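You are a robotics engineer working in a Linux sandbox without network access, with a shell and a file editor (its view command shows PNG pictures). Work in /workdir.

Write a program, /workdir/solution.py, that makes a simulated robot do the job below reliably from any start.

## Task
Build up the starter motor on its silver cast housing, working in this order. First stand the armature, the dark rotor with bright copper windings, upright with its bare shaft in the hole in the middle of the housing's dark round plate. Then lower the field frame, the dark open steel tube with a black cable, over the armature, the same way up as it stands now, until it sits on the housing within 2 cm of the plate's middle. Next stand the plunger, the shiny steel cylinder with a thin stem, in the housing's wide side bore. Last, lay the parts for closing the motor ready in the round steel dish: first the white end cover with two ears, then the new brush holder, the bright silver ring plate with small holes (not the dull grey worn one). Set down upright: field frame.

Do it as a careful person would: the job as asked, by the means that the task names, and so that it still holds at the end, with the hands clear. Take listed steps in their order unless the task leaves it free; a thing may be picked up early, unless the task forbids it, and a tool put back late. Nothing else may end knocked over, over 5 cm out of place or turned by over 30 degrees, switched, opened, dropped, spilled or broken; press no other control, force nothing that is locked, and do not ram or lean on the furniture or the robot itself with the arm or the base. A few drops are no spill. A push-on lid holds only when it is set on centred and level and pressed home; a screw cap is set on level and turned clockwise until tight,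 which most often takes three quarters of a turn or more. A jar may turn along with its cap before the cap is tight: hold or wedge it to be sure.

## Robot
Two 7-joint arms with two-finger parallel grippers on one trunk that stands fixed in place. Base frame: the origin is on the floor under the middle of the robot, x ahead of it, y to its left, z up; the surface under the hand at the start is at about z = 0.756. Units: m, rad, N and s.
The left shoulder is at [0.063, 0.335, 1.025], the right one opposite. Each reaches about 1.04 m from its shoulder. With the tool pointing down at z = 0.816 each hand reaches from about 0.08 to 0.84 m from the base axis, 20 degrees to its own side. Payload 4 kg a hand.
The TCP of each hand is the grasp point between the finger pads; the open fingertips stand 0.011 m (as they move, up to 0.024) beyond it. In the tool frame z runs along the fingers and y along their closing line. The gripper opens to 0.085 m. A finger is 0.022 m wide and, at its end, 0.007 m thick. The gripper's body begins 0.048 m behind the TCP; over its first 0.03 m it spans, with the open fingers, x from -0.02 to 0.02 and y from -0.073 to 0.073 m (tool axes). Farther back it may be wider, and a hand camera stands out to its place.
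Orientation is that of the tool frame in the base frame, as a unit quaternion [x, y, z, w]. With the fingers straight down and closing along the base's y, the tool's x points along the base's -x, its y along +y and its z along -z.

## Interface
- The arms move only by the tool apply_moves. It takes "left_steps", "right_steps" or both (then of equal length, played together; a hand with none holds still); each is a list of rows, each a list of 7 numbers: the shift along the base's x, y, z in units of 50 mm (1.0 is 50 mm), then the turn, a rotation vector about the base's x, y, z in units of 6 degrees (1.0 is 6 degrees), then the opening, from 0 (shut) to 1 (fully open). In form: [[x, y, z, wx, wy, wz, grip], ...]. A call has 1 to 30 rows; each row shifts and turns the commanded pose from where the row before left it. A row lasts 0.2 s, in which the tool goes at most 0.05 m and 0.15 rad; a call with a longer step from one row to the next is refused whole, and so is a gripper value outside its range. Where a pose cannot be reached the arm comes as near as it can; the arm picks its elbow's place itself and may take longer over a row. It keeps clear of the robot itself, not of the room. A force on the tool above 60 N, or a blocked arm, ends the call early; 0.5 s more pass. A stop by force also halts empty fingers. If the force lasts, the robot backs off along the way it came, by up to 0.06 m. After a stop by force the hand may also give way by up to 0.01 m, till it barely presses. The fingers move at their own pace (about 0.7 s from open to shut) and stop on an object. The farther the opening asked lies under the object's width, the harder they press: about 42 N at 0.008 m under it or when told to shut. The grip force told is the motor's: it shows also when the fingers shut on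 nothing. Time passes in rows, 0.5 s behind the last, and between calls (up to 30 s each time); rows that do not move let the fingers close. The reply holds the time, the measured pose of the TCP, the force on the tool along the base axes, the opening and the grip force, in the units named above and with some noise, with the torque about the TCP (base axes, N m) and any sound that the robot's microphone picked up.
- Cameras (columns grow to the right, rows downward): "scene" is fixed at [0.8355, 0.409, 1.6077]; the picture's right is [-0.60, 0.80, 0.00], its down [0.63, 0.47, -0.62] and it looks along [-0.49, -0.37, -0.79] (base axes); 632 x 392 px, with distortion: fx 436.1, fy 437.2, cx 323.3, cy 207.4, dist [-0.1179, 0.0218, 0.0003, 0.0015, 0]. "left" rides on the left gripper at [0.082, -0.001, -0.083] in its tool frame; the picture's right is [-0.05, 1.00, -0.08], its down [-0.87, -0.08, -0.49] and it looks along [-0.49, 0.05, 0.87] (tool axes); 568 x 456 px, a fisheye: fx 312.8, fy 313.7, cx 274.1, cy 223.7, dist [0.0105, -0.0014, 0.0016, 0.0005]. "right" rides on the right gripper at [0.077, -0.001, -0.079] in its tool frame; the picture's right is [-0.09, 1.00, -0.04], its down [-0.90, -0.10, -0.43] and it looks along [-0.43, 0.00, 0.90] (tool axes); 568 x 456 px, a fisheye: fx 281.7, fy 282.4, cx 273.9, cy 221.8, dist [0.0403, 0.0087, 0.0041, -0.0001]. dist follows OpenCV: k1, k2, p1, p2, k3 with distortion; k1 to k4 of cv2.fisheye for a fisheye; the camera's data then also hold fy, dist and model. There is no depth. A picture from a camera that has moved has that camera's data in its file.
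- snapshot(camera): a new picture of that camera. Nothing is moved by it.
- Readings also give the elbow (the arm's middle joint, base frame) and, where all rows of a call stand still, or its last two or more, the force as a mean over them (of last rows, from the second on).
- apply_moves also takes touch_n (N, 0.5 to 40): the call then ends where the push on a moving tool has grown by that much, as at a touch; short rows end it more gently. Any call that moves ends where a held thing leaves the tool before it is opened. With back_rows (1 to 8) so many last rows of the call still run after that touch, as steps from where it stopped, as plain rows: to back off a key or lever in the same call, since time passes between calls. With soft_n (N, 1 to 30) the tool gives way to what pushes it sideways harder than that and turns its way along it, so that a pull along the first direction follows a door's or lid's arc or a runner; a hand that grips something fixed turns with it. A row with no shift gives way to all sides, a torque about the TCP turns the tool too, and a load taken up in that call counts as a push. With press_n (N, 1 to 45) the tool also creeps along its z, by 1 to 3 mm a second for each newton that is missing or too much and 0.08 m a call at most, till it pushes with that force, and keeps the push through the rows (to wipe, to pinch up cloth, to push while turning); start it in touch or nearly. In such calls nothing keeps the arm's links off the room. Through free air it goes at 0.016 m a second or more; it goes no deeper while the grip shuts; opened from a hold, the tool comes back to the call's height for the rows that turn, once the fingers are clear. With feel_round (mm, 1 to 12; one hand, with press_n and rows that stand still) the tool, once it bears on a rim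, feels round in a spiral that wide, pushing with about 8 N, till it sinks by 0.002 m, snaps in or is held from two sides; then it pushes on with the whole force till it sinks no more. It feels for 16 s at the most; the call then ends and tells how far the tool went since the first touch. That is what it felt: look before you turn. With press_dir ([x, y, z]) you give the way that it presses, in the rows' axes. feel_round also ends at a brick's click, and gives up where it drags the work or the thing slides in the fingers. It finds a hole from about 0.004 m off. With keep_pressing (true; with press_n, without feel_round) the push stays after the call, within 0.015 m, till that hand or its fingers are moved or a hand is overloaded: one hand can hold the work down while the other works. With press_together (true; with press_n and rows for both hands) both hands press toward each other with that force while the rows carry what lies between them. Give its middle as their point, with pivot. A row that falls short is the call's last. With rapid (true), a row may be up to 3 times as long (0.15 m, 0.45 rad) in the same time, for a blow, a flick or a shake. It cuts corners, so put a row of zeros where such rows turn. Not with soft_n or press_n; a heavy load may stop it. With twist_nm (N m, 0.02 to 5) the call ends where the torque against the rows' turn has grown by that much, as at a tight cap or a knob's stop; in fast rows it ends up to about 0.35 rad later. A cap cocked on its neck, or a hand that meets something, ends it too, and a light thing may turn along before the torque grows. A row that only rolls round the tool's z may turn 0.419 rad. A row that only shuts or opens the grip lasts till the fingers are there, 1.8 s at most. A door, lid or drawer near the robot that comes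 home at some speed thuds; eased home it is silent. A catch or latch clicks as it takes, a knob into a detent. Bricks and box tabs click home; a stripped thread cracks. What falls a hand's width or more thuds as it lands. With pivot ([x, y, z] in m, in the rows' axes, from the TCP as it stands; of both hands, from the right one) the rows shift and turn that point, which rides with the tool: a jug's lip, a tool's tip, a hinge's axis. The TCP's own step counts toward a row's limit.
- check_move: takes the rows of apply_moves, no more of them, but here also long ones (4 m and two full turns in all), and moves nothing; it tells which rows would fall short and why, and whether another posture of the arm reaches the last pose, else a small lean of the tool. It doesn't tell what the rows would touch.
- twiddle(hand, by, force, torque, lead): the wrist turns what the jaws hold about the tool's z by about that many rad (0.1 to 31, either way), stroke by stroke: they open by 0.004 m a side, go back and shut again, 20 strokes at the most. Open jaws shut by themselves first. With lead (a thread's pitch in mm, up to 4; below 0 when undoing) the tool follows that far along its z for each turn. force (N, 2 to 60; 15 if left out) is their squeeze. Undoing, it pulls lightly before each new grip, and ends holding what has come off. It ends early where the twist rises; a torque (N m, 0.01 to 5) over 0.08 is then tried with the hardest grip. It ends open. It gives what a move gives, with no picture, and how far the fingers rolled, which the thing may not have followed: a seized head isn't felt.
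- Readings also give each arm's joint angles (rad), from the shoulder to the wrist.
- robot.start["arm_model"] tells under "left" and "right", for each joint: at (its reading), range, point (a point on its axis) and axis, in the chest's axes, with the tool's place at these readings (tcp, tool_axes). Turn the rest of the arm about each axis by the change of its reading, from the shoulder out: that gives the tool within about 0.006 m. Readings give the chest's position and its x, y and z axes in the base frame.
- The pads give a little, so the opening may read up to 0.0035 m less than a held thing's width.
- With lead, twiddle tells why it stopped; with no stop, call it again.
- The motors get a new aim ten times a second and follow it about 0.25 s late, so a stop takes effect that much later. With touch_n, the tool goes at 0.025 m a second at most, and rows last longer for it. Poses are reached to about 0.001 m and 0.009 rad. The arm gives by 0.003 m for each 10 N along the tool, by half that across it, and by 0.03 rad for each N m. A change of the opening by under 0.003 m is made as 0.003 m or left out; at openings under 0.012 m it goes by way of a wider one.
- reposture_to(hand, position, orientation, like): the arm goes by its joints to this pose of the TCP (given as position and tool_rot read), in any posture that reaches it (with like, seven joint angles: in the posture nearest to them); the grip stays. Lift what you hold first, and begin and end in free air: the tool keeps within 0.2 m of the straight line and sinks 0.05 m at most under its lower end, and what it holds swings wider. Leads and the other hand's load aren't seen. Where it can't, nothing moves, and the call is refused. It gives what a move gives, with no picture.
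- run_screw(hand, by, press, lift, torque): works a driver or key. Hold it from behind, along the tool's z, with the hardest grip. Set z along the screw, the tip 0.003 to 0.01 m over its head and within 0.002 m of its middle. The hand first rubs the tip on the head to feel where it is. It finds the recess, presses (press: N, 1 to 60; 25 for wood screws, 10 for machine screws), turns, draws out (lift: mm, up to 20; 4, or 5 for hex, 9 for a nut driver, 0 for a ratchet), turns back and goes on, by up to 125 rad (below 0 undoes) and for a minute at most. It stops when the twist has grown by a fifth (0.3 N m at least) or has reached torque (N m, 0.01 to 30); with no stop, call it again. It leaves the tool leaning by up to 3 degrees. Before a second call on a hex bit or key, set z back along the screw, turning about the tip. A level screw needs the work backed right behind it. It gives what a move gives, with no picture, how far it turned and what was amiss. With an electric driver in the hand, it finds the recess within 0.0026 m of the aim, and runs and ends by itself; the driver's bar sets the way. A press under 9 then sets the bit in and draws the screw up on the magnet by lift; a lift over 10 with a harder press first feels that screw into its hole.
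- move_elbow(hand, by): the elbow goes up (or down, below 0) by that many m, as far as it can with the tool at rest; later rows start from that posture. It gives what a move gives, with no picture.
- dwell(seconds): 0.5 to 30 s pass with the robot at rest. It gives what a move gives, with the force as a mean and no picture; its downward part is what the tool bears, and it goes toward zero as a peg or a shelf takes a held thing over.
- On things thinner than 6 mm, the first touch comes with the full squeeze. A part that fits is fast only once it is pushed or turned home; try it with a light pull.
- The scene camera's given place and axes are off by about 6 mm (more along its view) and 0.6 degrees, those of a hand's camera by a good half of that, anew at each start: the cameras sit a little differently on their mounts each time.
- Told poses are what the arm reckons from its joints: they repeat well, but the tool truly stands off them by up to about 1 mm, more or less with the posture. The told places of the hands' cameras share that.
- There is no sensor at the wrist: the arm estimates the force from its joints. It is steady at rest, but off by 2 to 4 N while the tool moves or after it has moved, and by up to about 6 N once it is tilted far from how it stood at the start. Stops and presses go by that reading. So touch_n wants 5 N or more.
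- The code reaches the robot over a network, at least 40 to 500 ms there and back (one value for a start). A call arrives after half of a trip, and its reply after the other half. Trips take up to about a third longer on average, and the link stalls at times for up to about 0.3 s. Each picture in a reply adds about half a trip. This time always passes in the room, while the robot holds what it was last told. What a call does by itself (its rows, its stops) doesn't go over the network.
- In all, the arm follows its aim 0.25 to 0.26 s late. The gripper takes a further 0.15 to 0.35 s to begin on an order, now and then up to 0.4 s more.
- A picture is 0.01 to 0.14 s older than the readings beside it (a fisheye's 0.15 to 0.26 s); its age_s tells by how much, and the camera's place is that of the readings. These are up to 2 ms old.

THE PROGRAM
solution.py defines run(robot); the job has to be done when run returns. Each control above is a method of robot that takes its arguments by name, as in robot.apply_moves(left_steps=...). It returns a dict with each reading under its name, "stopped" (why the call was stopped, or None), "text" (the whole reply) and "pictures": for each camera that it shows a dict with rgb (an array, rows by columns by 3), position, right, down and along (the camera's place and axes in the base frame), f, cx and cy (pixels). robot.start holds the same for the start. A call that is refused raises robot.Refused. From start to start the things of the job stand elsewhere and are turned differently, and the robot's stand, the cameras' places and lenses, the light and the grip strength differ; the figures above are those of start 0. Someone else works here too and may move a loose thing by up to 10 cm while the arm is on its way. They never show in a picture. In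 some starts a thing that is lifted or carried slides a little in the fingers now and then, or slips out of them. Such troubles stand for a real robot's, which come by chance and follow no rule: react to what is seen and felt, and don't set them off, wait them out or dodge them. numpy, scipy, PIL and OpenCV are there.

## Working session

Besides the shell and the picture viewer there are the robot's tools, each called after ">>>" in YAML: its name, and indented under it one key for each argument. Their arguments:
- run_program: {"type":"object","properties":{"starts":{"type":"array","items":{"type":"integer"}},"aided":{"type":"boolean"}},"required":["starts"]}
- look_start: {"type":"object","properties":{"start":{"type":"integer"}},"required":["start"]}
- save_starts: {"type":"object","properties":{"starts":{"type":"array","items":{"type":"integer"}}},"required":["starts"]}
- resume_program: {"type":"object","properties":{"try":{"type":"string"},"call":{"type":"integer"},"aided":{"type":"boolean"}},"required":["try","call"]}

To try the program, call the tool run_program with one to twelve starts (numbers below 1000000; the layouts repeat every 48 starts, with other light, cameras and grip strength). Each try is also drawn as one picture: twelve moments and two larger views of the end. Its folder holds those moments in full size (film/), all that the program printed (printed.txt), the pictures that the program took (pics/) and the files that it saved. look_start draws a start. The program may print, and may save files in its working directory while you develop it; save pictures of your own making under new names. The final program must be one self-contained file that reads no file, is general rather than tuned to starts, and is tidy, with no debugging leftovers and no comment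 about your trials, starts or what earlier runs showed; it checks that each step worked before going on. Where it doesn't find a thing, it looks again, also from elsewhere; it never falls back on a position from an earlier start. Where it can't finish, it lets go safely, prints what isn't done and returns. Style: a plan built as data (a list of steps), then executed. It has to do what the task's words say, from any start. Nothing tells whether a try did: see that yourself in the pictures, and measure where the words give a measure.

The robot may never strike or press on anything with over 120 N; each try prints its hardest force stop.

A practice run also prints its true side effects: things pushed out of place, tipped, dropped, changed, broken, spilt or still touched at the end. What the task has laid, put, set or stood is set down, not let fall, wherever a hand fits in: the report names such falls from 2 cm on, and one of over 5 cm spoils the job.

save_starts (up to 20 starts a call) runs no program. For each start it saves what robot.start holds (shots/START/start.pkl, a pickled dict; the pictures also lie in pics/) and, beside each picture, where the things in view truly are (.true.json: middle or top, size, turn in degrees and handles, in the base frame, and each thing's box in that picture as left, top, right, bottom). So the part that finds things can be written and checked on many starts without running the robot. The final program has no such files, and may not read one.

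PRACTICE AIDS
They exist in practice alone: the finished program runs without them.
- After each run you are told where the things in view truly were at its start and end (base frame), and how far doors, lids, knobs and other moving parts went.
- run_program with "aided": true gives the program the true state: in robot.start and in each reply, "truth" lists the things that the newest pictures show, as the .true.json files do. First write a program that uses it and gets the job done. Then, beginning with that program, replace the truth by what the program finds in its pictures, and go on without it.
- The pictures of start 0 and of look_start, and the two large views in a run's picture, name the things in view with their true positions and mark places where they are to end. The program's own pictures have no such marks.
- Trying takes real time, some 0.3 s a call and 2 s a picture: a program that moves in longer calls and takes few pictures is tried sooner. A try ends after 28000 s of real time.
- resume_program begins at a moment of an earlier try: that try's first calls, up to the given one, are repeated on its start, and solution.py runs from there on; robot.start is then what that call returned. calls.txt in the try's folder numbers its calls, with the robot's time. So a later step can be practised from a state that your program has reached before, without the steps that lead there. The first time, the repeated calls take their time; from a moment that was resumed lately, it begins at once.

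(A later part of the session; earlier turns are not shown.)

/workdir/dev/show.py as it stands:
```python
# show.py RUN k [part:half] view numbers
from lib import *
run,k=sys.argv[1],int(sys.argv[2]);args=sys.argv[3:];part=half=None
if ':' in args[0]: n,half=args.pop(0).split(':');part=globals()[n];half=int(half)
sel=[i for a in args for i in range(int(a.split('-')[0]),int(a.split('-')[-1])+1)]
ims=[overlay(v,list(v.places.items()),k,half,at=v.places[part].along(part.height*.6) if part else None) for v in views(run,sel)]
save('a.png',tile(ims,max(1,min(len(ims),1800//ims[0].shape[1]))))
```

```bash
cd /workdir; cut -c1-230 runs/008_start0/log.txt | sed -n '30,300p' | sed 's/  */ /g'
```

```text
 53.7 look 13 right
 53.7 bundle 658 [-1.4 -2.5 -1.1 -2.8 3. -2.2] [ -1.5 -1.9 -10.9 0.7 -1.6 3.7]
 53.7 spot housing [553. -91.5 757.4] z[-0. -0. 57.3] x-0 [0.77, 0.21, 0.2, 0.19] 0.9s
 53.7 TRUTH field frame seat [0.553, -0.092, 0.838] -84.0
 53.7 spot side bore [498.7 9.9 757.4] z[-0. 0. 57.3] x-0 [0.79, 0.24] 0.5s
 53.7 TRUTH drive housing [0.53, -0.048, 0.799] -84.0 0 [0.756, 0.842]
 53.7 spot field frame [553.1 146.4 757.4] z[-0. -0. 57.3] x177 [0.8, 0.41, 0.38, 0.31, 0.3, 0.29] 1.6s
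 53.7 TRUTH field frame [0.545, 0.143, 0.823] -160.0 0 [0.756, 0.891]
 53.7 spot armature [ 484.9 -311. 757.4] z[-0. 0. 57.3] x-0 [0.7, 0.41, 0.35, 0.24, 0.24, 0.2] 1.8s
 53.7 TRUTH armature [0.485, -0.312, 0.861] -4.0 0 [0.756, 0.967]
 53.7 spot end cover [562.6 299.6 757.4] z[-0. 0. 57.3] x99 [0.87, 0.25, 0.22, 0.22] 0.6s
 53.7 TRUTH end cover [0.563, 0.299, 0.775] 100.0 0 [0.756, 0.794]
 53.7 spot brush holder [388.5 121.4 757.4] z[ 0. -0. 57.3] x-0 [0.98, 0.25, 0.23, 0.0] 0.6s
 53.7 TRUTH brush holder [0.388, 0.121, 0.765] -43.0 0 [0.756, 0.775]
 53.7 spot dish [408.3 340.7 757.4] z[ 0. -0. 57.3] x0 [0.84, 0.42, 0.37, 0.27] 0.7s
 53.7 TRUTH steel parts dish [0.408, 0.341, 0.777] -44.0 0 [0.756, 0.798]
 53.7 spot plunger [ 482. -192.4 768.7] z[-56.7 -8.1 -0. ] x5 [0.78, 0.59, 0.47, 0.44, 0.42, 0.41] 1.0s
 53.7 TRUTH solenoid plunger [0.431, -0.201, 0.767] -83.0 90 [0.756, 0.778]
 53.7 bench 0.7564091427208661 
 housing [552.9 -91.6 756.4] z[-0. -0. 57.3] x-0 
 side bore [498.6 10. 756.4] z[-0. 0. 57.3] x0 
 field frame [553.1 146.5 756.4] z[-0. -0. 57.3] x177 
 armature [ 484.8 -311.1 756.4] z[-0. -0. 57.3] x0 
 end cover [562.7 299.8 756.4] z[-0. 0. 57.3] x99 
 brush holder [388.3 121.4 756.4] z[ 0. -0. 57.3] x-0 
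 dish [408. 340.8 756.4] z[ 0. -0. 57.3] x0 
 plunger [ 481.8 -192.8 767.7] z[-56.7 -8. -0. ] x5
 69.2 r 22 [ 392.6 -534.4 1135.2] z[ 0.2 -0.1 -57.3] x0 F [2.2 1.1 0.9] w85.3 
 69.2 GRIP armature right 185 0 [ 484.8 -311.1 956.3] z[ 0. 0. -57.3] x0 1.0s
 73.7 r 12 [ 484.3 -311.5 1020.4] z[ -0.2 0.3 -57.3] x0 F [ 2.5 -2.9 3.3] w60.5 
 73.7 look 14 right
 73.7 confirm armature True [0.77] [ 0.2 -0.4 0. ]
 73.7 TRUTH armature [0.485, -0.312, 0.861] -4.0 0 [0.756, 0.967]
 75.5 r 5 [ 485.5 -311.3 1005.5] z[ 0.1 -0.1 -57.3] x0 F [ 1.9 -2.6 4. ] w59.8 
 78.7 r 13 T [ 485. -311.1 955.8] z[ 0.1 -0.1 -57.3] x0 F [ 1.1 -2.9 5.3] w60.5 
 79.9 r 3 [ 485.8 -311.7 956.5] z[ -0.2 0.3 -57.3] x0 F [ 1.7 -2.3 4.8] w60.5 
 81.9 r 4 [ 485.7 -311.7 956.5] z[ -0.2 0.3 -57.3] x0 F [ 1.6 -2.3 4.8] w37.1 
 83.9 r 4 [ 485.7 -311.6 956.5] z[ -0.2 0.3 -57.3] x0 F [ 1.6 -2.1 5. ] w32.0 
 88.6 r 20 [ 553.6 -91.2 1057.8] z[ -0.3 0.2 -57.3] x15 F [ 0.7 -0.1 -9.2] w32.0 foot [553.1 -91.6 857.7] z[-0.1 0.1 57.3] x15 
 93.4 l 20 [564.7 25.9 950.7] z[ 0. -53.8 -19.6] x-90 F [-0.8 1.1 2.3] w85.3 
 93.4 look 15 left
 93.4 look 16 right
 93.4 look 17 left
 93.4 confirm housing True [0.8] [-0.5 0.6 -0. ]
 93.4 TRUTH field frame seat [0.553, -0.092, 0.838] -84.0
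 93.4 hold [ 0.1 1.1 200.1] z[ -0.2 -0.3 -57.3] x-0 -> [ -0.1 0.3 200. ] z[ -0.3 -0.2 -57.3] x-0 [0.75, 0.55, 0.53, 0.45, 0.44, 0.42]
 93.4 TRUTH armature [0.552, -0.092, 0.963] 10.0 0 [0.857, 1.068]
 95.7 r 5 [ 553.9 -91.7 1046.9] z[ -0.3 0.2 -57.3] x15 F [ 2.5 -0.5 -8. ] w32.0 foot [553. -91.3 846.9] z[-0.1 -0. 57.3] x15 
 96.8 r 3 [ 553.6 -90.8 1047.2] z[ -0.3 0.2 -57.3] x15 F [ 2.7 -0.7 -8.7] w32.0 foot [552.7 -90.4 847.2] z[-0.1 -0. 57.3] x15 
 98.0 r 3 [ 552.9 -91.5 1046.4] z[ -0.3 0.2 -57.3] x15 F [ 2.3 -0.8 -8.7] w32.0 foot [552. -91.1 846.4] z[-0.1 -0. 57.3] x15 
 99.2 r 3 [ 553.2 -91.5 1046.6] z[ -0.3 0.2 -57.3] x15 F [ 2.1 -0.7 -9. ] w32.0 foot [552.3 -91.1 846.6] z[-0.1 -0. 57.3] x15 
 103.1 r 15 T [553.5 -91.4 996.4] z[ -0.3 0.2 -57.3] x15 F [ 0.6 -2.1 -6.9] w32.0 foot [552.6 -91. 796.4] z[-0.1 -0. 57.3] x15 row 15 (right hand): the force on the tool changed by as much as was asked; the commanded p
 104.9 r 4 [553.5 -91.4 996.3] z[ -0.3 0.2 -57.3] x15 F [ 1. -2.2 1.4] w59.5 
 107.3 r 9 [ 553.1 -91.6 1061.3] z[ -0.3 0.2 -57.3] x15 F [ 0.6 -0.3 -0.8] w59.5 
 107.3 look 18 left
 107.3 look 19 right
 107.3 SEATED armature [0.61, 0.54, 0.49, 0.47, 0.42, 0.4] [-0.6 -0.4 -1.8] z[ 0.1 -0.2 57.3] x15
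 107.3 TRUTH armature [0.553, -0.092, 0.901] 11.0 0 [0.796, 1.007]
 107.3 TRUTH field frame seat [0.553, -0.092, 0.838] -84.0
 112.4 l 20 [ 392. 534.8 1135.2] z[ 0.1 -0. -57.3] x-0 F [-0.1 0.3 -0.3] w85.3 
 116.3 r 16 [ 391.2 -534.6 1135.1] z[ 0.2 -0.2 -57.3] x0 F [ 1.7 -1. 1.5] w59.5 
 116.3 GRIP field frame right 115 -48 [552.5 146.7 872. ] z[ 40.5 -13.2 -38.3] x-18 0.3s
 122.2 r 22 [552.7 146.8 936.6] z[ 40.4 -13. -38.5] x-19 F [ 1.5 -0.3 1.3] w85.3 
 122.2 look 20 right
 122.2 confirm field frame True [0.93] [-0.7 -0.2 -0. ]
 122.2 TRUTH field frame [0.545, 0.143, 0.823] -160.0 0 [0.756, 0.891]
 124.0 r 5 [551.7 146.5 920.8] z[ 40.3 -13.3 -38.5] x-18 F [1.4 1. 1.4] w85.3 
 127.2 r 13 T [551.9 146.8 870.9] z[ 40.7 -12.8 -38.3] x-18 F [2.4 1. 2.3] w85.3 
 128.4 r 3 [551.8 146.5 871.5] z[ 40.6 -13.2 -38.2] x-18 F [3.1 1.1 1.5] w85.3 
 129.8 r 4 [551.8 146.5 871.7] z[ 40.6 -13.2 -38.2] x-18 F [3.1 1.1 1.4] w85.3 
 131.6 r 4 [551.8 146.8 871.7] z[ 40.6 -13.2 -38.3] x-18 F [3.5 2.3 1.1] w78.9 
 140.5 r 38 [ 552.4 -93.3 1145.2] z[ -0. 42.7 -38.2] x90 F [ 1.1 0.6 -15.2] w78.9 foot [ 552.8 -92.5 1029.9] z[-0.1 -0. 57.3] x-75 
 145.8 l 21 [ 435.3 -81.2 1121.9] z[ 53.8 -0. -19.7] x0 F [-1.5 -0.6 -1. ] w85.3 
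 145.8 look 21 left
 145.8 look 22 right
 145.8 look 23 left
 145.8 confirm housing True [0.8] [-1.3 -1.3 0. ]
 145.8 TRUTH field frame seat [0.553, -0.092, 0.838] -84.0
 145.8 hold [-85.3 0.6 77.5] z[ 42.7 -0.2 -38.3] x158 -> [-81.6 0.4 87.7] z[ 38.5 -0.2 -42.4] x160 [0.66, 0.66, 0.65, 0.59, 0.57, 0.49]
 145.8 TRUTH field frame [0.557, -0.095, 1.094] -53.0 7 [1.019, 1.168]
 148.1 r 5 [ 551.3 -91. 1137.8] z[ -0.1 38.7 -42.3] x90 F [ 0.3 -0.9 -12.8] w78.9 foot [ 551.3 -92. 1018.1] z[ 0. -0.3 57.3] x-75 
 149.3 r 3 [ 551.3 -91. 1137.9] z[ -0. 38.6 -42.3] x90 F [ 0.3 -0.9 -12.7] w78.9 foot [ 551.5 -92.2 1018.2] z[-0.1 -0.1 57.3] x-75 
 150.6 r 3 [ 549.9 -91.4 1137. ] z[ 0.1 38.3 -42.6] x90 F [ 0.6 -0.5 -13.7] w78.9 foot [ 550.4 -93.4 1017.3] z[-0.2 0.2 57.3] x-75 
 151.8 r 3 [ 550.8 -90.4 1137.6] z[ 0.1 38.3 -42.6] x90 F [ 0.9 -1.7 -15.4] w78.9 foot [ 551.3 -92.4 1017.9] z[-0.2 0.2 57.3] x-75 
 162.3 r 47 T [551.2 -90.9 960.2] z[ 0.2 38.3 -42.6] x90 F [ -2. -2.2 -13. ] w78.9 foot [551.8 -93. 840.5] z[-0.3 0.3 57.3] x-75 row 17 (right hand): the force on the tool changed by as much as was asked; the command
 163.9 r 4 [550.4 -89.8 960.4] z[ 0.1 38.4 -42.5] x90 F [ 1.2 -2.2 0. ] w85.3 
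 166.3 r 9 [ 551.1 -90.2 1025.8] z[ 0.1 38.4 -42.5] x90 F [ 1. -2.1 0.4] w85.3 
 166.3 look 24 left
 166.3 look 25 right
 166.3 SEATED field frame [0.73] [-3.3 -0.2 -3.6] z[ 2.2 0.1 57.3] x-75
 166.3 TRUTH field frame [0.558, -0.099, 0.905] -54.0 0 [0.838, 0.973]
 166.3 TRUTH field frame seat [0.553, -0.092, 0.838] -84.0
 171.8 l 20 [ 393. 533.6 1135. ] z[ 0.1 -0. -57.3] x-0 F [-1.3 0. -0.3] w85.3 
 176.1 r 18 [ 390.8 -535. 1135. ] z[ 0.2 -0.2 -57.3] x0 F [2.7 0.4 2.5] w85.3 
 176.1 GRIP plunger left 71 -55 [ 399.8 -204.3 784.5] z[ 32.5 4.6 -46.9] x-172 0.1s
 183.0 l 27 [ 400.1 -203.3 850. ] z[ 32.5 4.3 -47. ] x-172 F [-2.7 -0.5 0.4] w50.3 
 183.0 look 26 left
 183.0 confirm plunger True [0.6] [-0.4 -0.8 0. ]
 183.0 TRUTH solenoid plunger [0.431, -0.201, 0.767] -83.0 90 [0.756, 0.778]
 184.8 l 5 [ 399.3 -204.2 832.3] z[ 32.7 4.6 -46.8] x-173 F [-2.3 -0.2 -0.3] w50.3 
 187.8 l 12 T [ 399.2 -204.2 784.5] z[ 33. 4. -46.7] x-173 F [-1.9 2. 1. ] w50.3 
 189.0 l 3 [ 398.9 -204.6 784.8] z[ 32.3 4.5 -47.1] x-172 F [-2.4 0.6 0. ] w50.3 
 191.0 l 4 [ 399. -204.6 784.9] z[ 32.3 4.5 -47.1] x-172 F [-2.4 0.7 0.1] w28.6 
 192.8 l 4 [ 398.9 -204.7 784.9] z[ 32.3 4.5 -47.1] x-172 F [-2.7 0.5 -0.5] w22.4 
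 202.5 l 41 [499.6 28.1 937.7] z[ 0. -47.1 -32.6] x-89 F [-0.7 1.9 1. ] w22.4 foot [499.3 11. 854.5] z[ 0. -0.1 57.3] x-90 
 211.4 r 20 [365.2 8. 940.5] z[ 53.8 0.2 -19.7] x-1 F [ 0.9 0.6 -0.5] w85.3 
 211.4 look 27 right
 211.4 look 28 left
 211.4 look 29 right
 211.4 confirm side bore True [0.63] [-1.1 -0.7 -0. ]
 211.4 TRUTH drive housing [0.53, -0.048, 0.799] -84.0 0 [0.756, 0.842]
 211.4 hold [-58.6 -0.1 61.4] z[ 47.1 0.3 -32.6] x-0 -> [-57.4 -0.1 62. ] z[ 46.8 0.3 -33.1] x-0 [0.74, 0.69, 0.68, 0.58, 0.55, 0.52]
 211.4 TRUTH solenoid plunger [0.5, 0.01, 0.904] -89.0 0 [0.854, 0.955]
 213.6 l 5 [498. 26.7 925.3] z[ -0.2 -46.8 -33. ] x-90 F [0.5 1.1 0.5] w22.4 foot [498.1 9.1 842.7] z[-0.4 0.1 57.3] x-90 
 214.8 l 3 [497.9 26.6 924.9] z[ -0.2 -46.9 -32.9] x-91 F [0.5 1. 0.6] w22.4 foot [498.2 8.8 842.3] z[-0.5 0.2 57.3] x-90 
 216.0 l 3 [497.3 27.4 924.5] z[ -0.2 -46.9 -32.9] x-91 F [ 0.6 0.4 -0.4] w22.4 foot [497.6 9.6 841.9] z[-0.5 0.2 57.3] x-90 
 220.5 l 19 T [496.8 26.9 857.8] z[ -0.2 -46.8 -33. ] x-90 F [-0.3 0.2 3. ] w22.4 foot [496.9 9.3 775.2] z[-0.4 0.1 57.3] x-90 row 19 (left hand): the force on the tool changed by as much as was asked; the commanded 
 222.5 l 4 [496.8 26.9 857.8] z[ -0.2 -46.9 -32.9] x-91 F [ 0. -0.2 2.8] w50.7 
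 224.9 l 9 [496.5 27.5 923. ] z[ -0.2 -46.8 -33.1] x-91 F [-0.4 -0.1 0.7] w50.7 
 224.9 look 30 left
 224.9 look 31 right
 224.9 SEATED plunger [0.61, 0.49, 0.49, 0.47, 0.46, 0.45] [6.5 0.1 1.6] z[-5.5 0.9 57. ] x-90
 224.9 TRUTH solenoid plunger [0.498, 0.01, 0.825] -90.0 0 [0.774, 0.875]
 224.9 TRUTH drive housing [0.53, -0.048, 0.799] -84.0 0 [0.756, 0.842]
 229.8 l 19 [ 392.8 533.9 1134.1] z[ 0. -0.2 -57.3] x0 F [ 0. -0.6 -0.3] w50.7 
 235.5 r 19 [ 392. -535. 1134.6] z[ -0.1 0.1 -57.3] x-0 F [ 0.8 -1.3 2.7] w85.3 
 235.5 GRIP end cover left 32 0 [562.7 299.8 805.9] z[ 0. -0. -57.3] x9 0.2s
 240.2 l 16 [562.7 300.5 870.2] z[ -0.1 -0.1 -57.3] x9 F [-1.2 0.5 1.2] w63.6 
 240.2 look 32 left
 240.2 confirm end cover True [0.86] [-0.4 -1.3 0. ]
 240.2 TRUTH end cover [0.563, 0.299, 0.775] 100.0 0 [0.756, 0.794]
 241.9 l 5 [562.2 298.3 854.4] z[ 0.3 0.3 -57.3] x9 F [-1.3 0.6 1.6] w63.9 
 245.1 l 13 T [561.8 298.3 806.7] z[ -0.1 -0.1 -57.3] x9 F [-1.1 -0.1 1.4] w63.6 
 246.3 l 3 [562.9 299.3 805.9] z[ -0.1 -0.1 -57.3] x9 F [-1.1 0. 0.6] w63.6 
 248.1 l 4 [562.9 299.3 805.9] z[ -0.1 -0.1 -57.3] x9 F [-1.3 0. 0.6] w41.5 
 250.1 l 4 [562.9 299.2 806. ] z[ -0.1 -0. -57.3] x9 F [-1.2 -0.2 0.5] w36.0 
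 254.6 l 19 [399.2 357.3 876.8] z[ 0. -0. -57.3] x-45 F [-1.5 0.1 -0.3] w36.0 foot [398.4 357.3 827.2] z[-0.1 0.1 57.3] x45 
 254.6 look 33 left
 254.6 confirm dish True [0.67] [-0.1 -0.4 0. ]
 254.6 TRUTH steel parts dish [0.408, 0.341, 0.777] -44.0 0 [0.756, 0.798]
 254.6 hold [-0.6 0.6 49.6] z[ -0.1 -0. -57.3] x-90 -> [-0.1 0.5 49.5] z[ -0.6 0. -57.3] x-90 [0.82, 0.82, 0.52, 0.52, 0.45, 0.36]
 254.6 TRUTH end cover [0.399, 0.358, 0.846] 46.0 0 [0.827, 0.865]
 256.5 l 5 [398.6 358.6 865.2] z[ -0.3 0.4 -57.3] x-45 F [-1.5 0.8 1.2] w36.0 foot [397.9 358.7 815.7] z[-0.1 0. 57.3] x45 
 257.7 l 3 [398. 357.9 865. ] z[ -0.3 0.4 -57.3] x-45 F [-1.1 0.3 0.9] w36.0 foot [397.3 358. 815.5] z[-0.1 0. 57.3] x45 
 258.9 l 3 [397.9 358. 865. ] z[ -0.3 0.4 -57.3] x-45 F [-1.1 0. 1. ] w36.0 foot [397.2 358.1 815.5] z[-0.1 0. 57.3] x45 
 260.0 l 3 [398.5 358.7 865.3] z[ -0.3 0.4 -57.3] x-45 F [-1.9 -0.3 -0.7] w36.0 foot [397.8 358.8 815.8] z[-0.1 0. 57.3] x45 
 261.2 l 3 [399.1 357.8 865.3] z[ -0.3 0.4 -57.3] x-45 F [-2.5 -0.1 -0.4] w36.0 foot [398.4 357.9 815.8] z[-0.1 0. 57.3] x45 
 264.5 l 13 T [399.1 357.3 819.9] z[ -0.3 0.4 -57.3] x-46 F [-1.3 -0.2 1. ] w36.0 foot [398.4 357.4 770.4] z[-0.1 0. 57.3] x44 row 13 (left hand): the force on the tool changed by as much as was asked; the commanded p
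 266.5 l 4 [399.1 357.4 819.9] z[ -0.3 0.4 -57.3] x-45 F [-1.1 0. 0.9] w63.9 
 268.9 l 9 [398.6 357.2 884.8] z[ -0.3 0.4 -57.3] x-45 F [-2.1 0.6 -0.9] w63.9 
 268.9 look 34 left
 268.9 look 35 right
 268.9 SEATED end cover [0.81] [ 0.3 -0.5 -0.6] z[ 0.4 0. 57.3] x44
 268.9 TRUTH end cover [0.399, 0.358, 0.789] 45.0 0 [0.77, 0.808]
 268.9 TRUTH steel parts dish [0.408, 0.341, 0.777] -44.0 0 [0.756, 0.798]
 272.7 l 14 [ 392.7 535. 1135.2] z[ -0.1 -0.2 -57.3] x0 F [-1.7 -0.5 -0.6] w63.9 
 272.7 GRIP brush holder left 17 0 [388.3 121.4 778.9] z[ -0. 0. -57.3] x-30 0.8s
 278.2 l 17 [387.8 120.8 843.4] z[ 0. 0.1 -57.3] x-30 F [-2.6 1.2 0.7] w85.3 
 278.2 look 36 left
 278.2 confirm brush holder True [0.95] [-0.5 -0.4 -0. ]
 278.2 TRUTH brush holder [0.388, 0.121, 0.765] -43.0 0 [0.756, 0.775]
 279.9 l 5 [387.6 120.9 827.8] z[ -0.1 0.1 -57.3] x-30 F [-1.1 0.9 1.9] w85.3 
 283.1 l 13 T [387.6 121.7 777.8] z[ 0.1 -0. -57.3] x-30 F [-0.8 0.5 0.8] w85.3 
 284.3 l 3 [388.2 120.7 779.2] z[ 0.1 -0. -57.3] x-30 F [-1.4 1. 1. ] w85.3 
 285.7 l 4 [388.1 120.8 779.1] z[ 0.1 -0. -57.3] x-30 F [-1.4 0.9 0.9] w81.3 
 287.5 l 4 [388.2 120.9 779.4] z[ 0.1 -0. -57.3] x-30 F [-1.6 0.8 0.4] w75.1 
 291.4 l 16 [426.8 308. 863.3] z[-12.6 21.7 -51.5] x-60 F [-1.8 0.2 -0.3] w75.1 foot [421.4 317. 842.8] z[ 12.7 -21.8 51.5] x-27 
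 291.4 look 37 left
 291.4 confirm dish True [0.66] [-0.3 -0.2 0. ]
 291.4 TRUTH steel parts dish [0.408, 0.341, 0.777] -44.0 0 [0.756, 0.798]
 291.4 hold [-0.4 0.1 23. ] z[ 0.1 -0. -57.3] x-30 -> [-0.7 0.2 22.3] z[ 0.6 -0. -57.3] x-30 [0.75, 0.72, 0.72, 0.4, 0.4, 0.38]
 291.4 TRUTH brush holder [0.424, 0.313, 0.851] -75.0 26 [0.823, 0.879]
 293.2 l 5 [426.5 308. 851.2] z[-12.3 21.2 -51.8] x-60 F [-1. 0.7 0. ] w75.1 foot [421.2 316.7 831.4] z[ 12.6 -21.7 51.5] x-27 
 296.2 l 13 T [426.5 308.6 813.3] z[-12.3 21.2 -51.8] x-60 F [-3. 2.5 0.4] w75.1 foot [421.2 317.3 793.5] z[ 12.6 -21.7 51.5] x-27 row 12 (left hand): the force on the tool changed by as much as was asked; the command
 297.8 l 5 [426.5 308.3 817.1] z[-12.3 21.2 -51.8] x-60 F [-0.6 1.2 -1.6] w75.1 foot [421.2 317. 797.3] z[ 12.6 -21.7 51.5] x-27 
 297.8 look 38 left
 297.8 confirm dish True [0.66] [ 0.1 -1.1 -0. ]
 297.8 TRUTH steel parts dish [0.408, 0.341, 0.777] -44.0 0 [0.756, 0.798]
 297.8 hold [-0.7 0.2 22.3] z[ 0.6 -0. -57.3] x-30 -> [-0.4 0.3 20.4] z[ 2.9 -0. -57.2] x-30 [0.68, 0.65, 0.65, 0.64, 0.64, 0.53]
 297.8 TRUTH brush holder [0.423, 0.314, 0.805] -76.0 31 [0.774, 0.836]
 299.4 l 4 [425.4 307.8 816.5] z[-10.9 19.5 -52.8] x-60 F [-0.2 0.4 -1.9] w75.1 foot [421.1 314.9 797.9] z[ 12.3 -21.7 51.6] x-27 
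 300.6 l 3 [426.1 308.7 816.4] z[-11. 19.6 -52.7] x-60 F [-0.1 0.4 -1.6] w75.1 foot [421.7 315.9 797.8] z[ 12.3 -21.9 51.5] x-27 
 301.8 l 3 [426. 308.7 816.4] z[-11. 19.7 -52.7] x-60 F [-0.1 0.3 -1.6] w75.1 foot [421.6 315.9 797.8] z[ 12.3 -21.9 51.5] x-27 
 303.0 l 3 [424.7 309. 815.9] z[-11. 19.6 -52.7] x-60 F [ 0.1 0.6 -0.9] w75.1 foot [420.3 316.2 797.3] z[ 12.3 -21.9 51.5] x-27 
 304.2 l 3 [426.1 308.8 816.3] z[-11. 19.6 -52.7] x-60 F [-1. 1.5 -0.6] w75.1 foot [421.7 316. 797.7] z[ 12.3 -21.9 51.5] x-27 
 305.5 l 5 T [425.9 309. 812.6] z[-11.1 19.7 -52.7] x-60 F [-1.1 1. 1.3] w75.1 foot [421.5 316.2 794. ] z[ 12.4 -21.9 51.5] x-27 row 3 (left hand): the force on the tool changed by as much as was asked; the commanded
 307.1 l 5 [425.4 308.5 816.8] z[-11. 19.7 -52.7] x-60 F [-1. 0.5 -1.2] w75.1 foot [421. 315.7 798.2] z[ 12.3 -21.9 51.5] x-27 
 307.1 look 39 left
 307.1 confirm dish True [0.63] [ 0.2 -0. -0. ]
 307.1 TRUTH steel parts dish [0.408, 0.341, 0.777] -44.0 0 [0.756, 0.798]
 307.1 hold [-0.4 0.3 20.4] z[ 2.9 -0. -57.2] x-30 -> [-0.4 0.2 20.4] z[ 3.7 -0. -57.2] x-30 [0.73, 0.66, 0.66, 0.65, 0.65, 0.52]
 307.1 TRUTH brush holder [0.423, 0.314, 0.804] -75.0 29 [0.774, 0.834]
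 308.5 l 3 [427. 308.8 816.4] z[-10.8 18.5 -53.1] x-60 F [-1.9 1.8 -1.1] w75.1 foot [422.8 315.7 797.6] z[ 12.5 -21.5 51.6] x-27 
 309.7 l 3 [427. 308.8 816.4] z[-10.8 18.5 -53.1] x-60 F [-1.8 1.7 -1. ] w75.1 foot [422.8 315.7 797.6] z[ 12.5 -21.5 51.6] x-27 
 310.9 l 3 [426.1 308.1 816.6] z[-10.9 18.5 -53.1] x-60 F [-1.5 2.4 -1.4] w75.1 foot [421.9 315. 797.8] z[ 12.7 -21.4 51.6] x-27 
 312.1 l 3 [426.2 309.8 816.2] z[-10.9 18.5 -53.1] x-60 F [-2.2 1. -1.3] w75.1 foot [422. 316.7 797.4] z[ 12.7 -21.4 51.6] x-27 
 313.3 l 3 [426.7 309.1 817.1] z[-10.9 18.5 -53.1] x-60 F [-2.7 1.4 -1.6] w75.1 foot [422.5 316. 798.3] z[ 12.7 -21.4 51.6] x-27 
 314.5 l 5 T [426. 309. 812.9] z[-11. 18.6 -53.1] x-60 F [-4. 1.8 -0.2] w75.1 foot [421.7 315.9 794.1] z[ 12.7 -21.6 51.5] x-27 row 3 (left hand): the force on the tool changed by as much as was asked; the commanded
 316.1 l 5 [426.4 308.8 816.7] z[-10.9 18.5 -53.1] x-60 F [-1.1 1. -0.2] w75.1 foot [422.2 315.7 797.9] z[ 12.7 -21.4 51.6] x-27 
 316.1 look 40 left
 316.1 confirm dish True [0.65] [-0.7 0.7 0. ]
 316.1 TRUTH steel parts dish [0.408, 0.341, 0.777] -43.0 0 [0.756, 0.798]
 316.1 hold [-0.4 0.2 20.4] z[ 3.7 -0. -57.2] x-30 -> [ 0.2 0.1 19.3] z[ 4.6 -0. -57.1] x-30 [0.7, 0.55, 0.55, 0.52, 0.52, 0.51]
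 316.1 TRUTH brush holder [0.423, 0.314, 0.804] -76.0 30 [0.773, 0.835]
 317.7 l 4 [423.7 310.3 816.8] z[-10.3 18.5 -53.3] x-60 F [-2.5 0.8 -0.8] w75.1 foot [420.2 316.3 798.8] z[ 12.4 -22.1 51.4] x-27 
 318.9 l 3 [423.7 310.3 816.7] z[-10.3 18.5 -53.3] x-60 F [-2.4 1.1 -0.7] w75.1 foot [420.2 316.3 798.7] z[ 12.4 -22.1 51.4] x-27 
 320.1 l 3 [422.1 310.7 816.5] z[-10.3 18.5 -53.3] x-60 F [-1.1 1.2 -1.3] w75.1 foot [418.6 316.7 798.5] z[ 12.4 -22.1 51.4] x-27 
 321.3 l 3 [423.5 310.4 816.6] z[-10.3 18.5 -53.3] x-60 F [-2.2 1.7 -2.5] w75.1 foot [420. 316.4 798.6] z[ 12.4 -22.1 51.4] x-27 
 322.7 l 5 T [423.9 309.6 810.8] z[-10.3 18.5 -53.3] x-60 F [-1.2 0.7 1. ] w75.1 foot [420.4 315.6 792.8] z[ 12.4 -22.1 51.4] x-27 row 4 (left hand): the force on the tool changed by as much as was asked; the commanded
 324.3 l 5 [423.4 309.9 814.7] z[-10.3 18.5 -53.3] x-60 F [-1.6 1.5 -1.6] w75.1 foot [419.9 315.9 796.7] z[ 12.4 -22.1 51.4] x-27 
 324.3 look 41 left
 324.3 confirm dish True [0.61] [ 0.4 -0.8 -0. ]
 324.3 TRUTH steel parts dish [0.408, 0.341, 0.777] -43.0 0 [0.756, 0.798]
 324.3 hold [ 0.2 0.1 19.3] z[ 4.6 -0. -57.1] x-30 -> [-1.4 0.3 19.8] z[ 7.7 -0. -56.8] x-30 [0.68, 0.62, 0.62, 0.62, 0.62, 0.47]
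 324.3 TRUTH brush holder [0.421, 0.315, 0.802] -76.0 33 [0.77, 0.834]
 325.9 l 4 [425.3 310.3 815.4] z[ -8.8 15.6 -54.4] x-59 F [-1.8 1.1 -0.6] w75.1 foot [421.3 316.7 797. ] z[ 12.5 -21.8 51.5] x-27 
 327.1 l 3 [425.3 310.2 815.3] z[ -8.8 15.6 -54.4] x-59 F [-1.8 1.2 -0.6] w75.1 foot [421.3 316.6 796.9] z[ 12.5 -21.8 51.5] x-27 
 328.3 l 3 [425.3 310.2 815.4] z[ -8.8 15.6 -54.4] x-59 F [-1.9 1.2 -0.5] w75.1 foot [421.3 316.6 797. ] z[ 12.5 -21.8 51.5] x-27 
 329.5 l 3 [423.8 310.6 814.7] z[ -8.8 15.6 -54.4] x-59 F [-0.4 1.1 -0.8] w75.1 foot [419.8 317. 796.3] z[ 12.5 -21.8 51.5] x-27 
 330.7 l 3 [425. 309.7 815.1] z[ -8.8 15.6 -54.4] x-59 F [-1.6 1.3 0.2] w75.1 foot [421. 316.1 796.7] z[ 12.5 -21.8 51.5] x-27 
 332.0 l 5 T [425.3 310. 810.8] z[ -8.9 15.6 -54.4] x-59 F [-1.4 0.4 2.6] w75.1 foot [421.3 316.4 792.4] z[ 12.6 -21.8 51.5] x-27 row 4 (left hand): the force on the tool changed by as much as was asked; the commanded
 333.6 l 5 [425.2 310.1 814.8] z[ -8.9 15.6 -54.4] x-59 F [-0.8 1.3 -0.9] w75.1 foot [421.2 316.5 796.4] z[ 12.6 -21.8 51.5] x-27 
 333.6 look 42 left
 333.6 confirm dish True [0.59] [-0.1 0.1 -0. ]
 333.6 TRUTH steel parts dish [0.408, 0.341, 0.777] -43.0 0 [0.756, 0.798]
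 333.6 hold [-1.4 0.3 19.8] z[ 7.7 -0. -56.8] x-30 -> [-0.8 0.4 18.9] z[ 9.4 -0. -56.5] x-30 [0.66, 0.52, 0.51, 0.51, 0.47, 0.47]
 333.6 TRUTH brush holder [0.423, 0.314, 0.802] -76.0 33 [0.77, 0.834]
 335.2 l 4 [424.9 310.1 814.4] z[ -8.2 14. -55. ] x-60 F [-0.6 0.4 -1.1] w75.1 foot [421.4 315.2 796.5] z[ 12.6 -21.6 51.6] x-27 
 336.4 l 3 [423.8 309.4 813.9] z[ -8.3 14. -54.9] x-60 F [-0.8 1.2 -0.1] w75.1 foot [420.3 314.5 796.1] z[ 12.7 -21.6 51.5] x-27 
 337.6 l 3 [423.8 309.4 813.9] z[ -8.3 14. -54.9] x-60 F [-0.8 1.3 -0.4] w75.1 foot [420.3 314.5 796.1] z[ 12.7 -21.6 51.5] x-27 
 338.8 l 3 [424.6 310. 813.7] z[ -8.3 14. -54.9] x-60 F [-0.8 1.7 -0.3] w75.1 foot [421.1 315.1 795.9] z[ 12.7 -21.6 51.5] x-27 
 340.1 l 5 T [424.9 310. 811. ] z[ -8.3 14. -54.9] x-60 F [-0.6 0.8 1. ] w75.1 foot [421.4 315.1 793.2] z[ 12.7 -21.6 51.5] x-27 row 4 (left hand): the force on the tool changed by as much as was asked; the commanded
 341.7 l 5 [424.7 310.1 814.9] z[ -8.2 13.9 -55. ] x-60 F [-0.4 1.1 -1.8] w75.1 foot [421.2 315.2 797. ] z[ 12.7 -21.5 51.6] x-27 
 341.7 look 43 left
 341.7 confirm dish True [0.64] [-0.4 0.4 0. ]
 341.7 TRUTH steel parts dish [0.408, 0.341, 0.777] -43.0 0 [0.756, 0.798]
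 341.7 hold [-0.8 0.4 18.9] z[ 9.4 -0. -56.5] x-30 -> [-1.1 0.4 19.1] z[ 10.8 -0. -56.3] x-30 [0.66, 0.52, 0.52, 0.51, 0.48, 0.48]
 341.7 TRUTH brush holder [0.422, 0.314, 0.802] -77.0 32 [0.77, 0.834]
 343.1 l 3 [426.4 311.2 815.3] z[ -7.4 13.1 -55.3] x-60 F [-1.2 1. -0.3] w75.1 foot [423. 316.3 797.2] z[ 12.6 -21.9 51.5] x-27 
 344.3 l 3 [426.3 311.2 815.2] z[ -7.4 13.1 -55.3] x-60 F [-1. 1.2 -0.2] w75.1 foot [422.9 316.3 797.1] z[ 12.6 -21.9 51.5] x-27 
 345.6 l 3 [425.4 310.5 815.3] z[ -7.4 13.1 -55.3] x-60 F [-0.8 1.7 -0.8] w75.1 foot [422. 315.6 797.2] z[ 12.6 -21.9 51.5] x-27 
 346.8 l 3 [425.3 310.5 815.2] z[ -7.4 13.1 -55.3] x-60 F [-0.7 1.5 -0.8] w75.1 foot [421.9 315.6 797.1] z[ 12.6 -21.9 51.5] x-27 
 348.0 l 3 [426.1 311.4 815. ] z[ -7.4 13.1 -55.3] x-60 F [-1.5 1.7 -1.1] w75.1 foot [422.7 316.5 796.9] z[ 12.6 -21.9 51.5] x-27 
 349.3 l 5 T [426.2 311.2 810.9] z[ -7.5 13.1 -55.3] x-60 F [0.2 1. 1.2] w75.1 foot [422.8 316.3 792.8] z[ 12.7 -21.9 51.4] x-27 row 3 (left hand): the force on the tool changed by as much as was asked; the commanded po
 350.9 l 5 [426.1 311.3 815.1] z[ -7.4 13.1 -55.3] x-60 F [-1.9 0.6 -1.6] w75.1 foot [422.7 316.4 797. ] z[ 12.6 -21.9 51.5] x-27 
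 350.9 look 44 left
 350.9 confirm dish False [0.54] [0. 0. 0.]
 350.9 TRUTH steel parts dish [0.408, 0.341, 0.777] -43.0 0 [0.756, 0.798]
 350.9 TROUBLE the dish is not where it was
 350.9 Traceback (most recent call last):
 File "solution.py", line 1128, in run
 _run(robot)
 ~~~~^^^^^^^
 File "solution.py", line 1075, in run
 job.carry_out(step)
 ~~~~~~~~~~~~~^^^^^^
 File "solution.py", line 1065, in carry_out
 self.put(step, hand)
 ~~~~~~~~^^^^^^^^^^^^
 File "solution.py", line 1046, in put
 self.sight(step, hand)
 ~~~~~~~~~~^^^^^^^^^^^^
 File "solution.py", line 1024, in sight
 raise Trouble(f"the {step.seat.name} is not where it was")
<run_path>.Trouble: the dish is not where it was

 350.9 END
```

View /workdir/runs/008_start0/film.png

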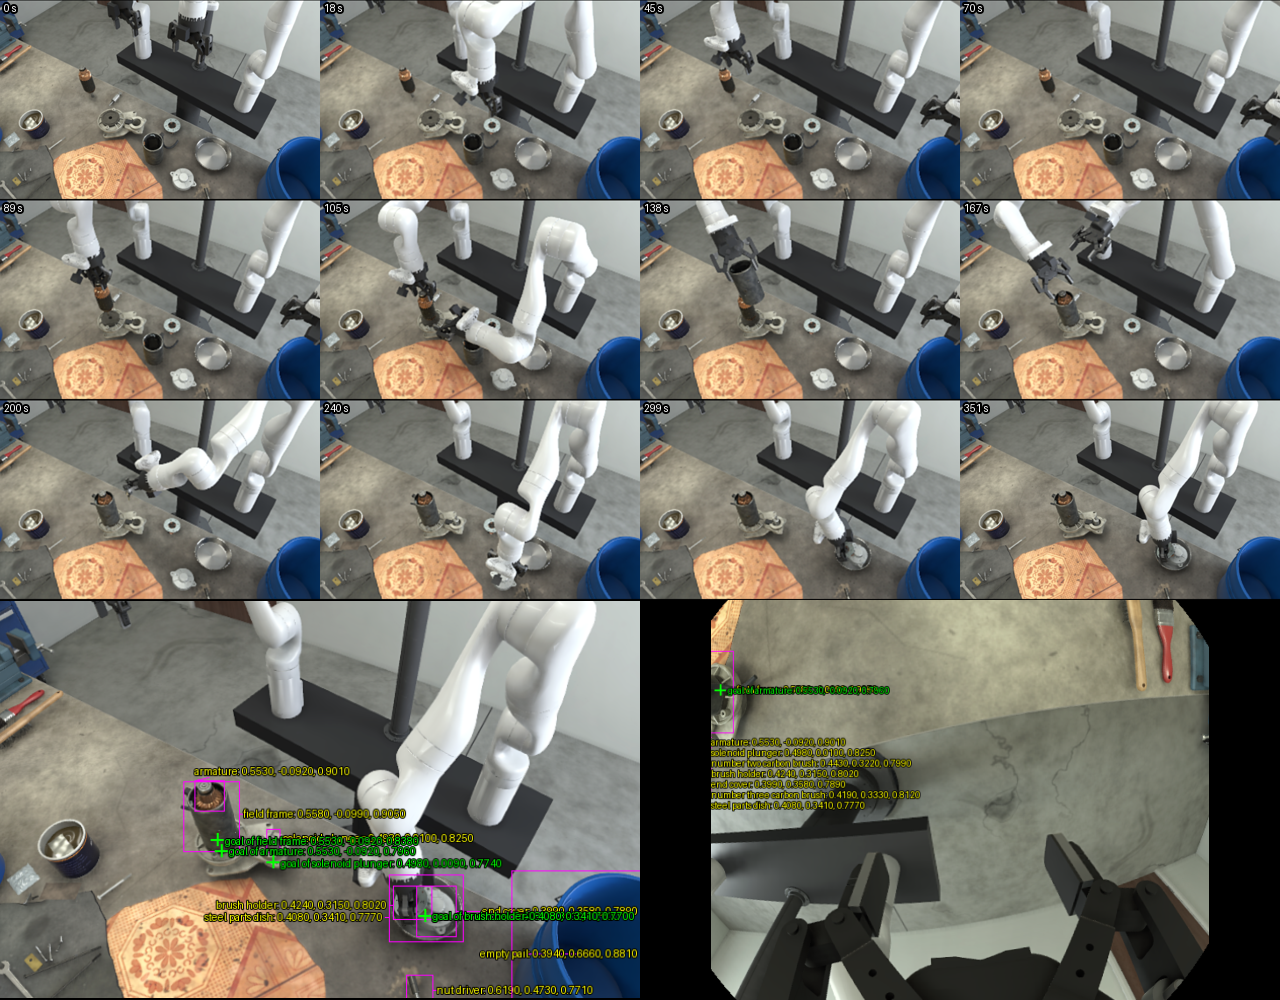

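```bash
cd /workdir/dev; python3 show.py 8 1 16-19 22-26 28-30
```

```text
(no output)
```

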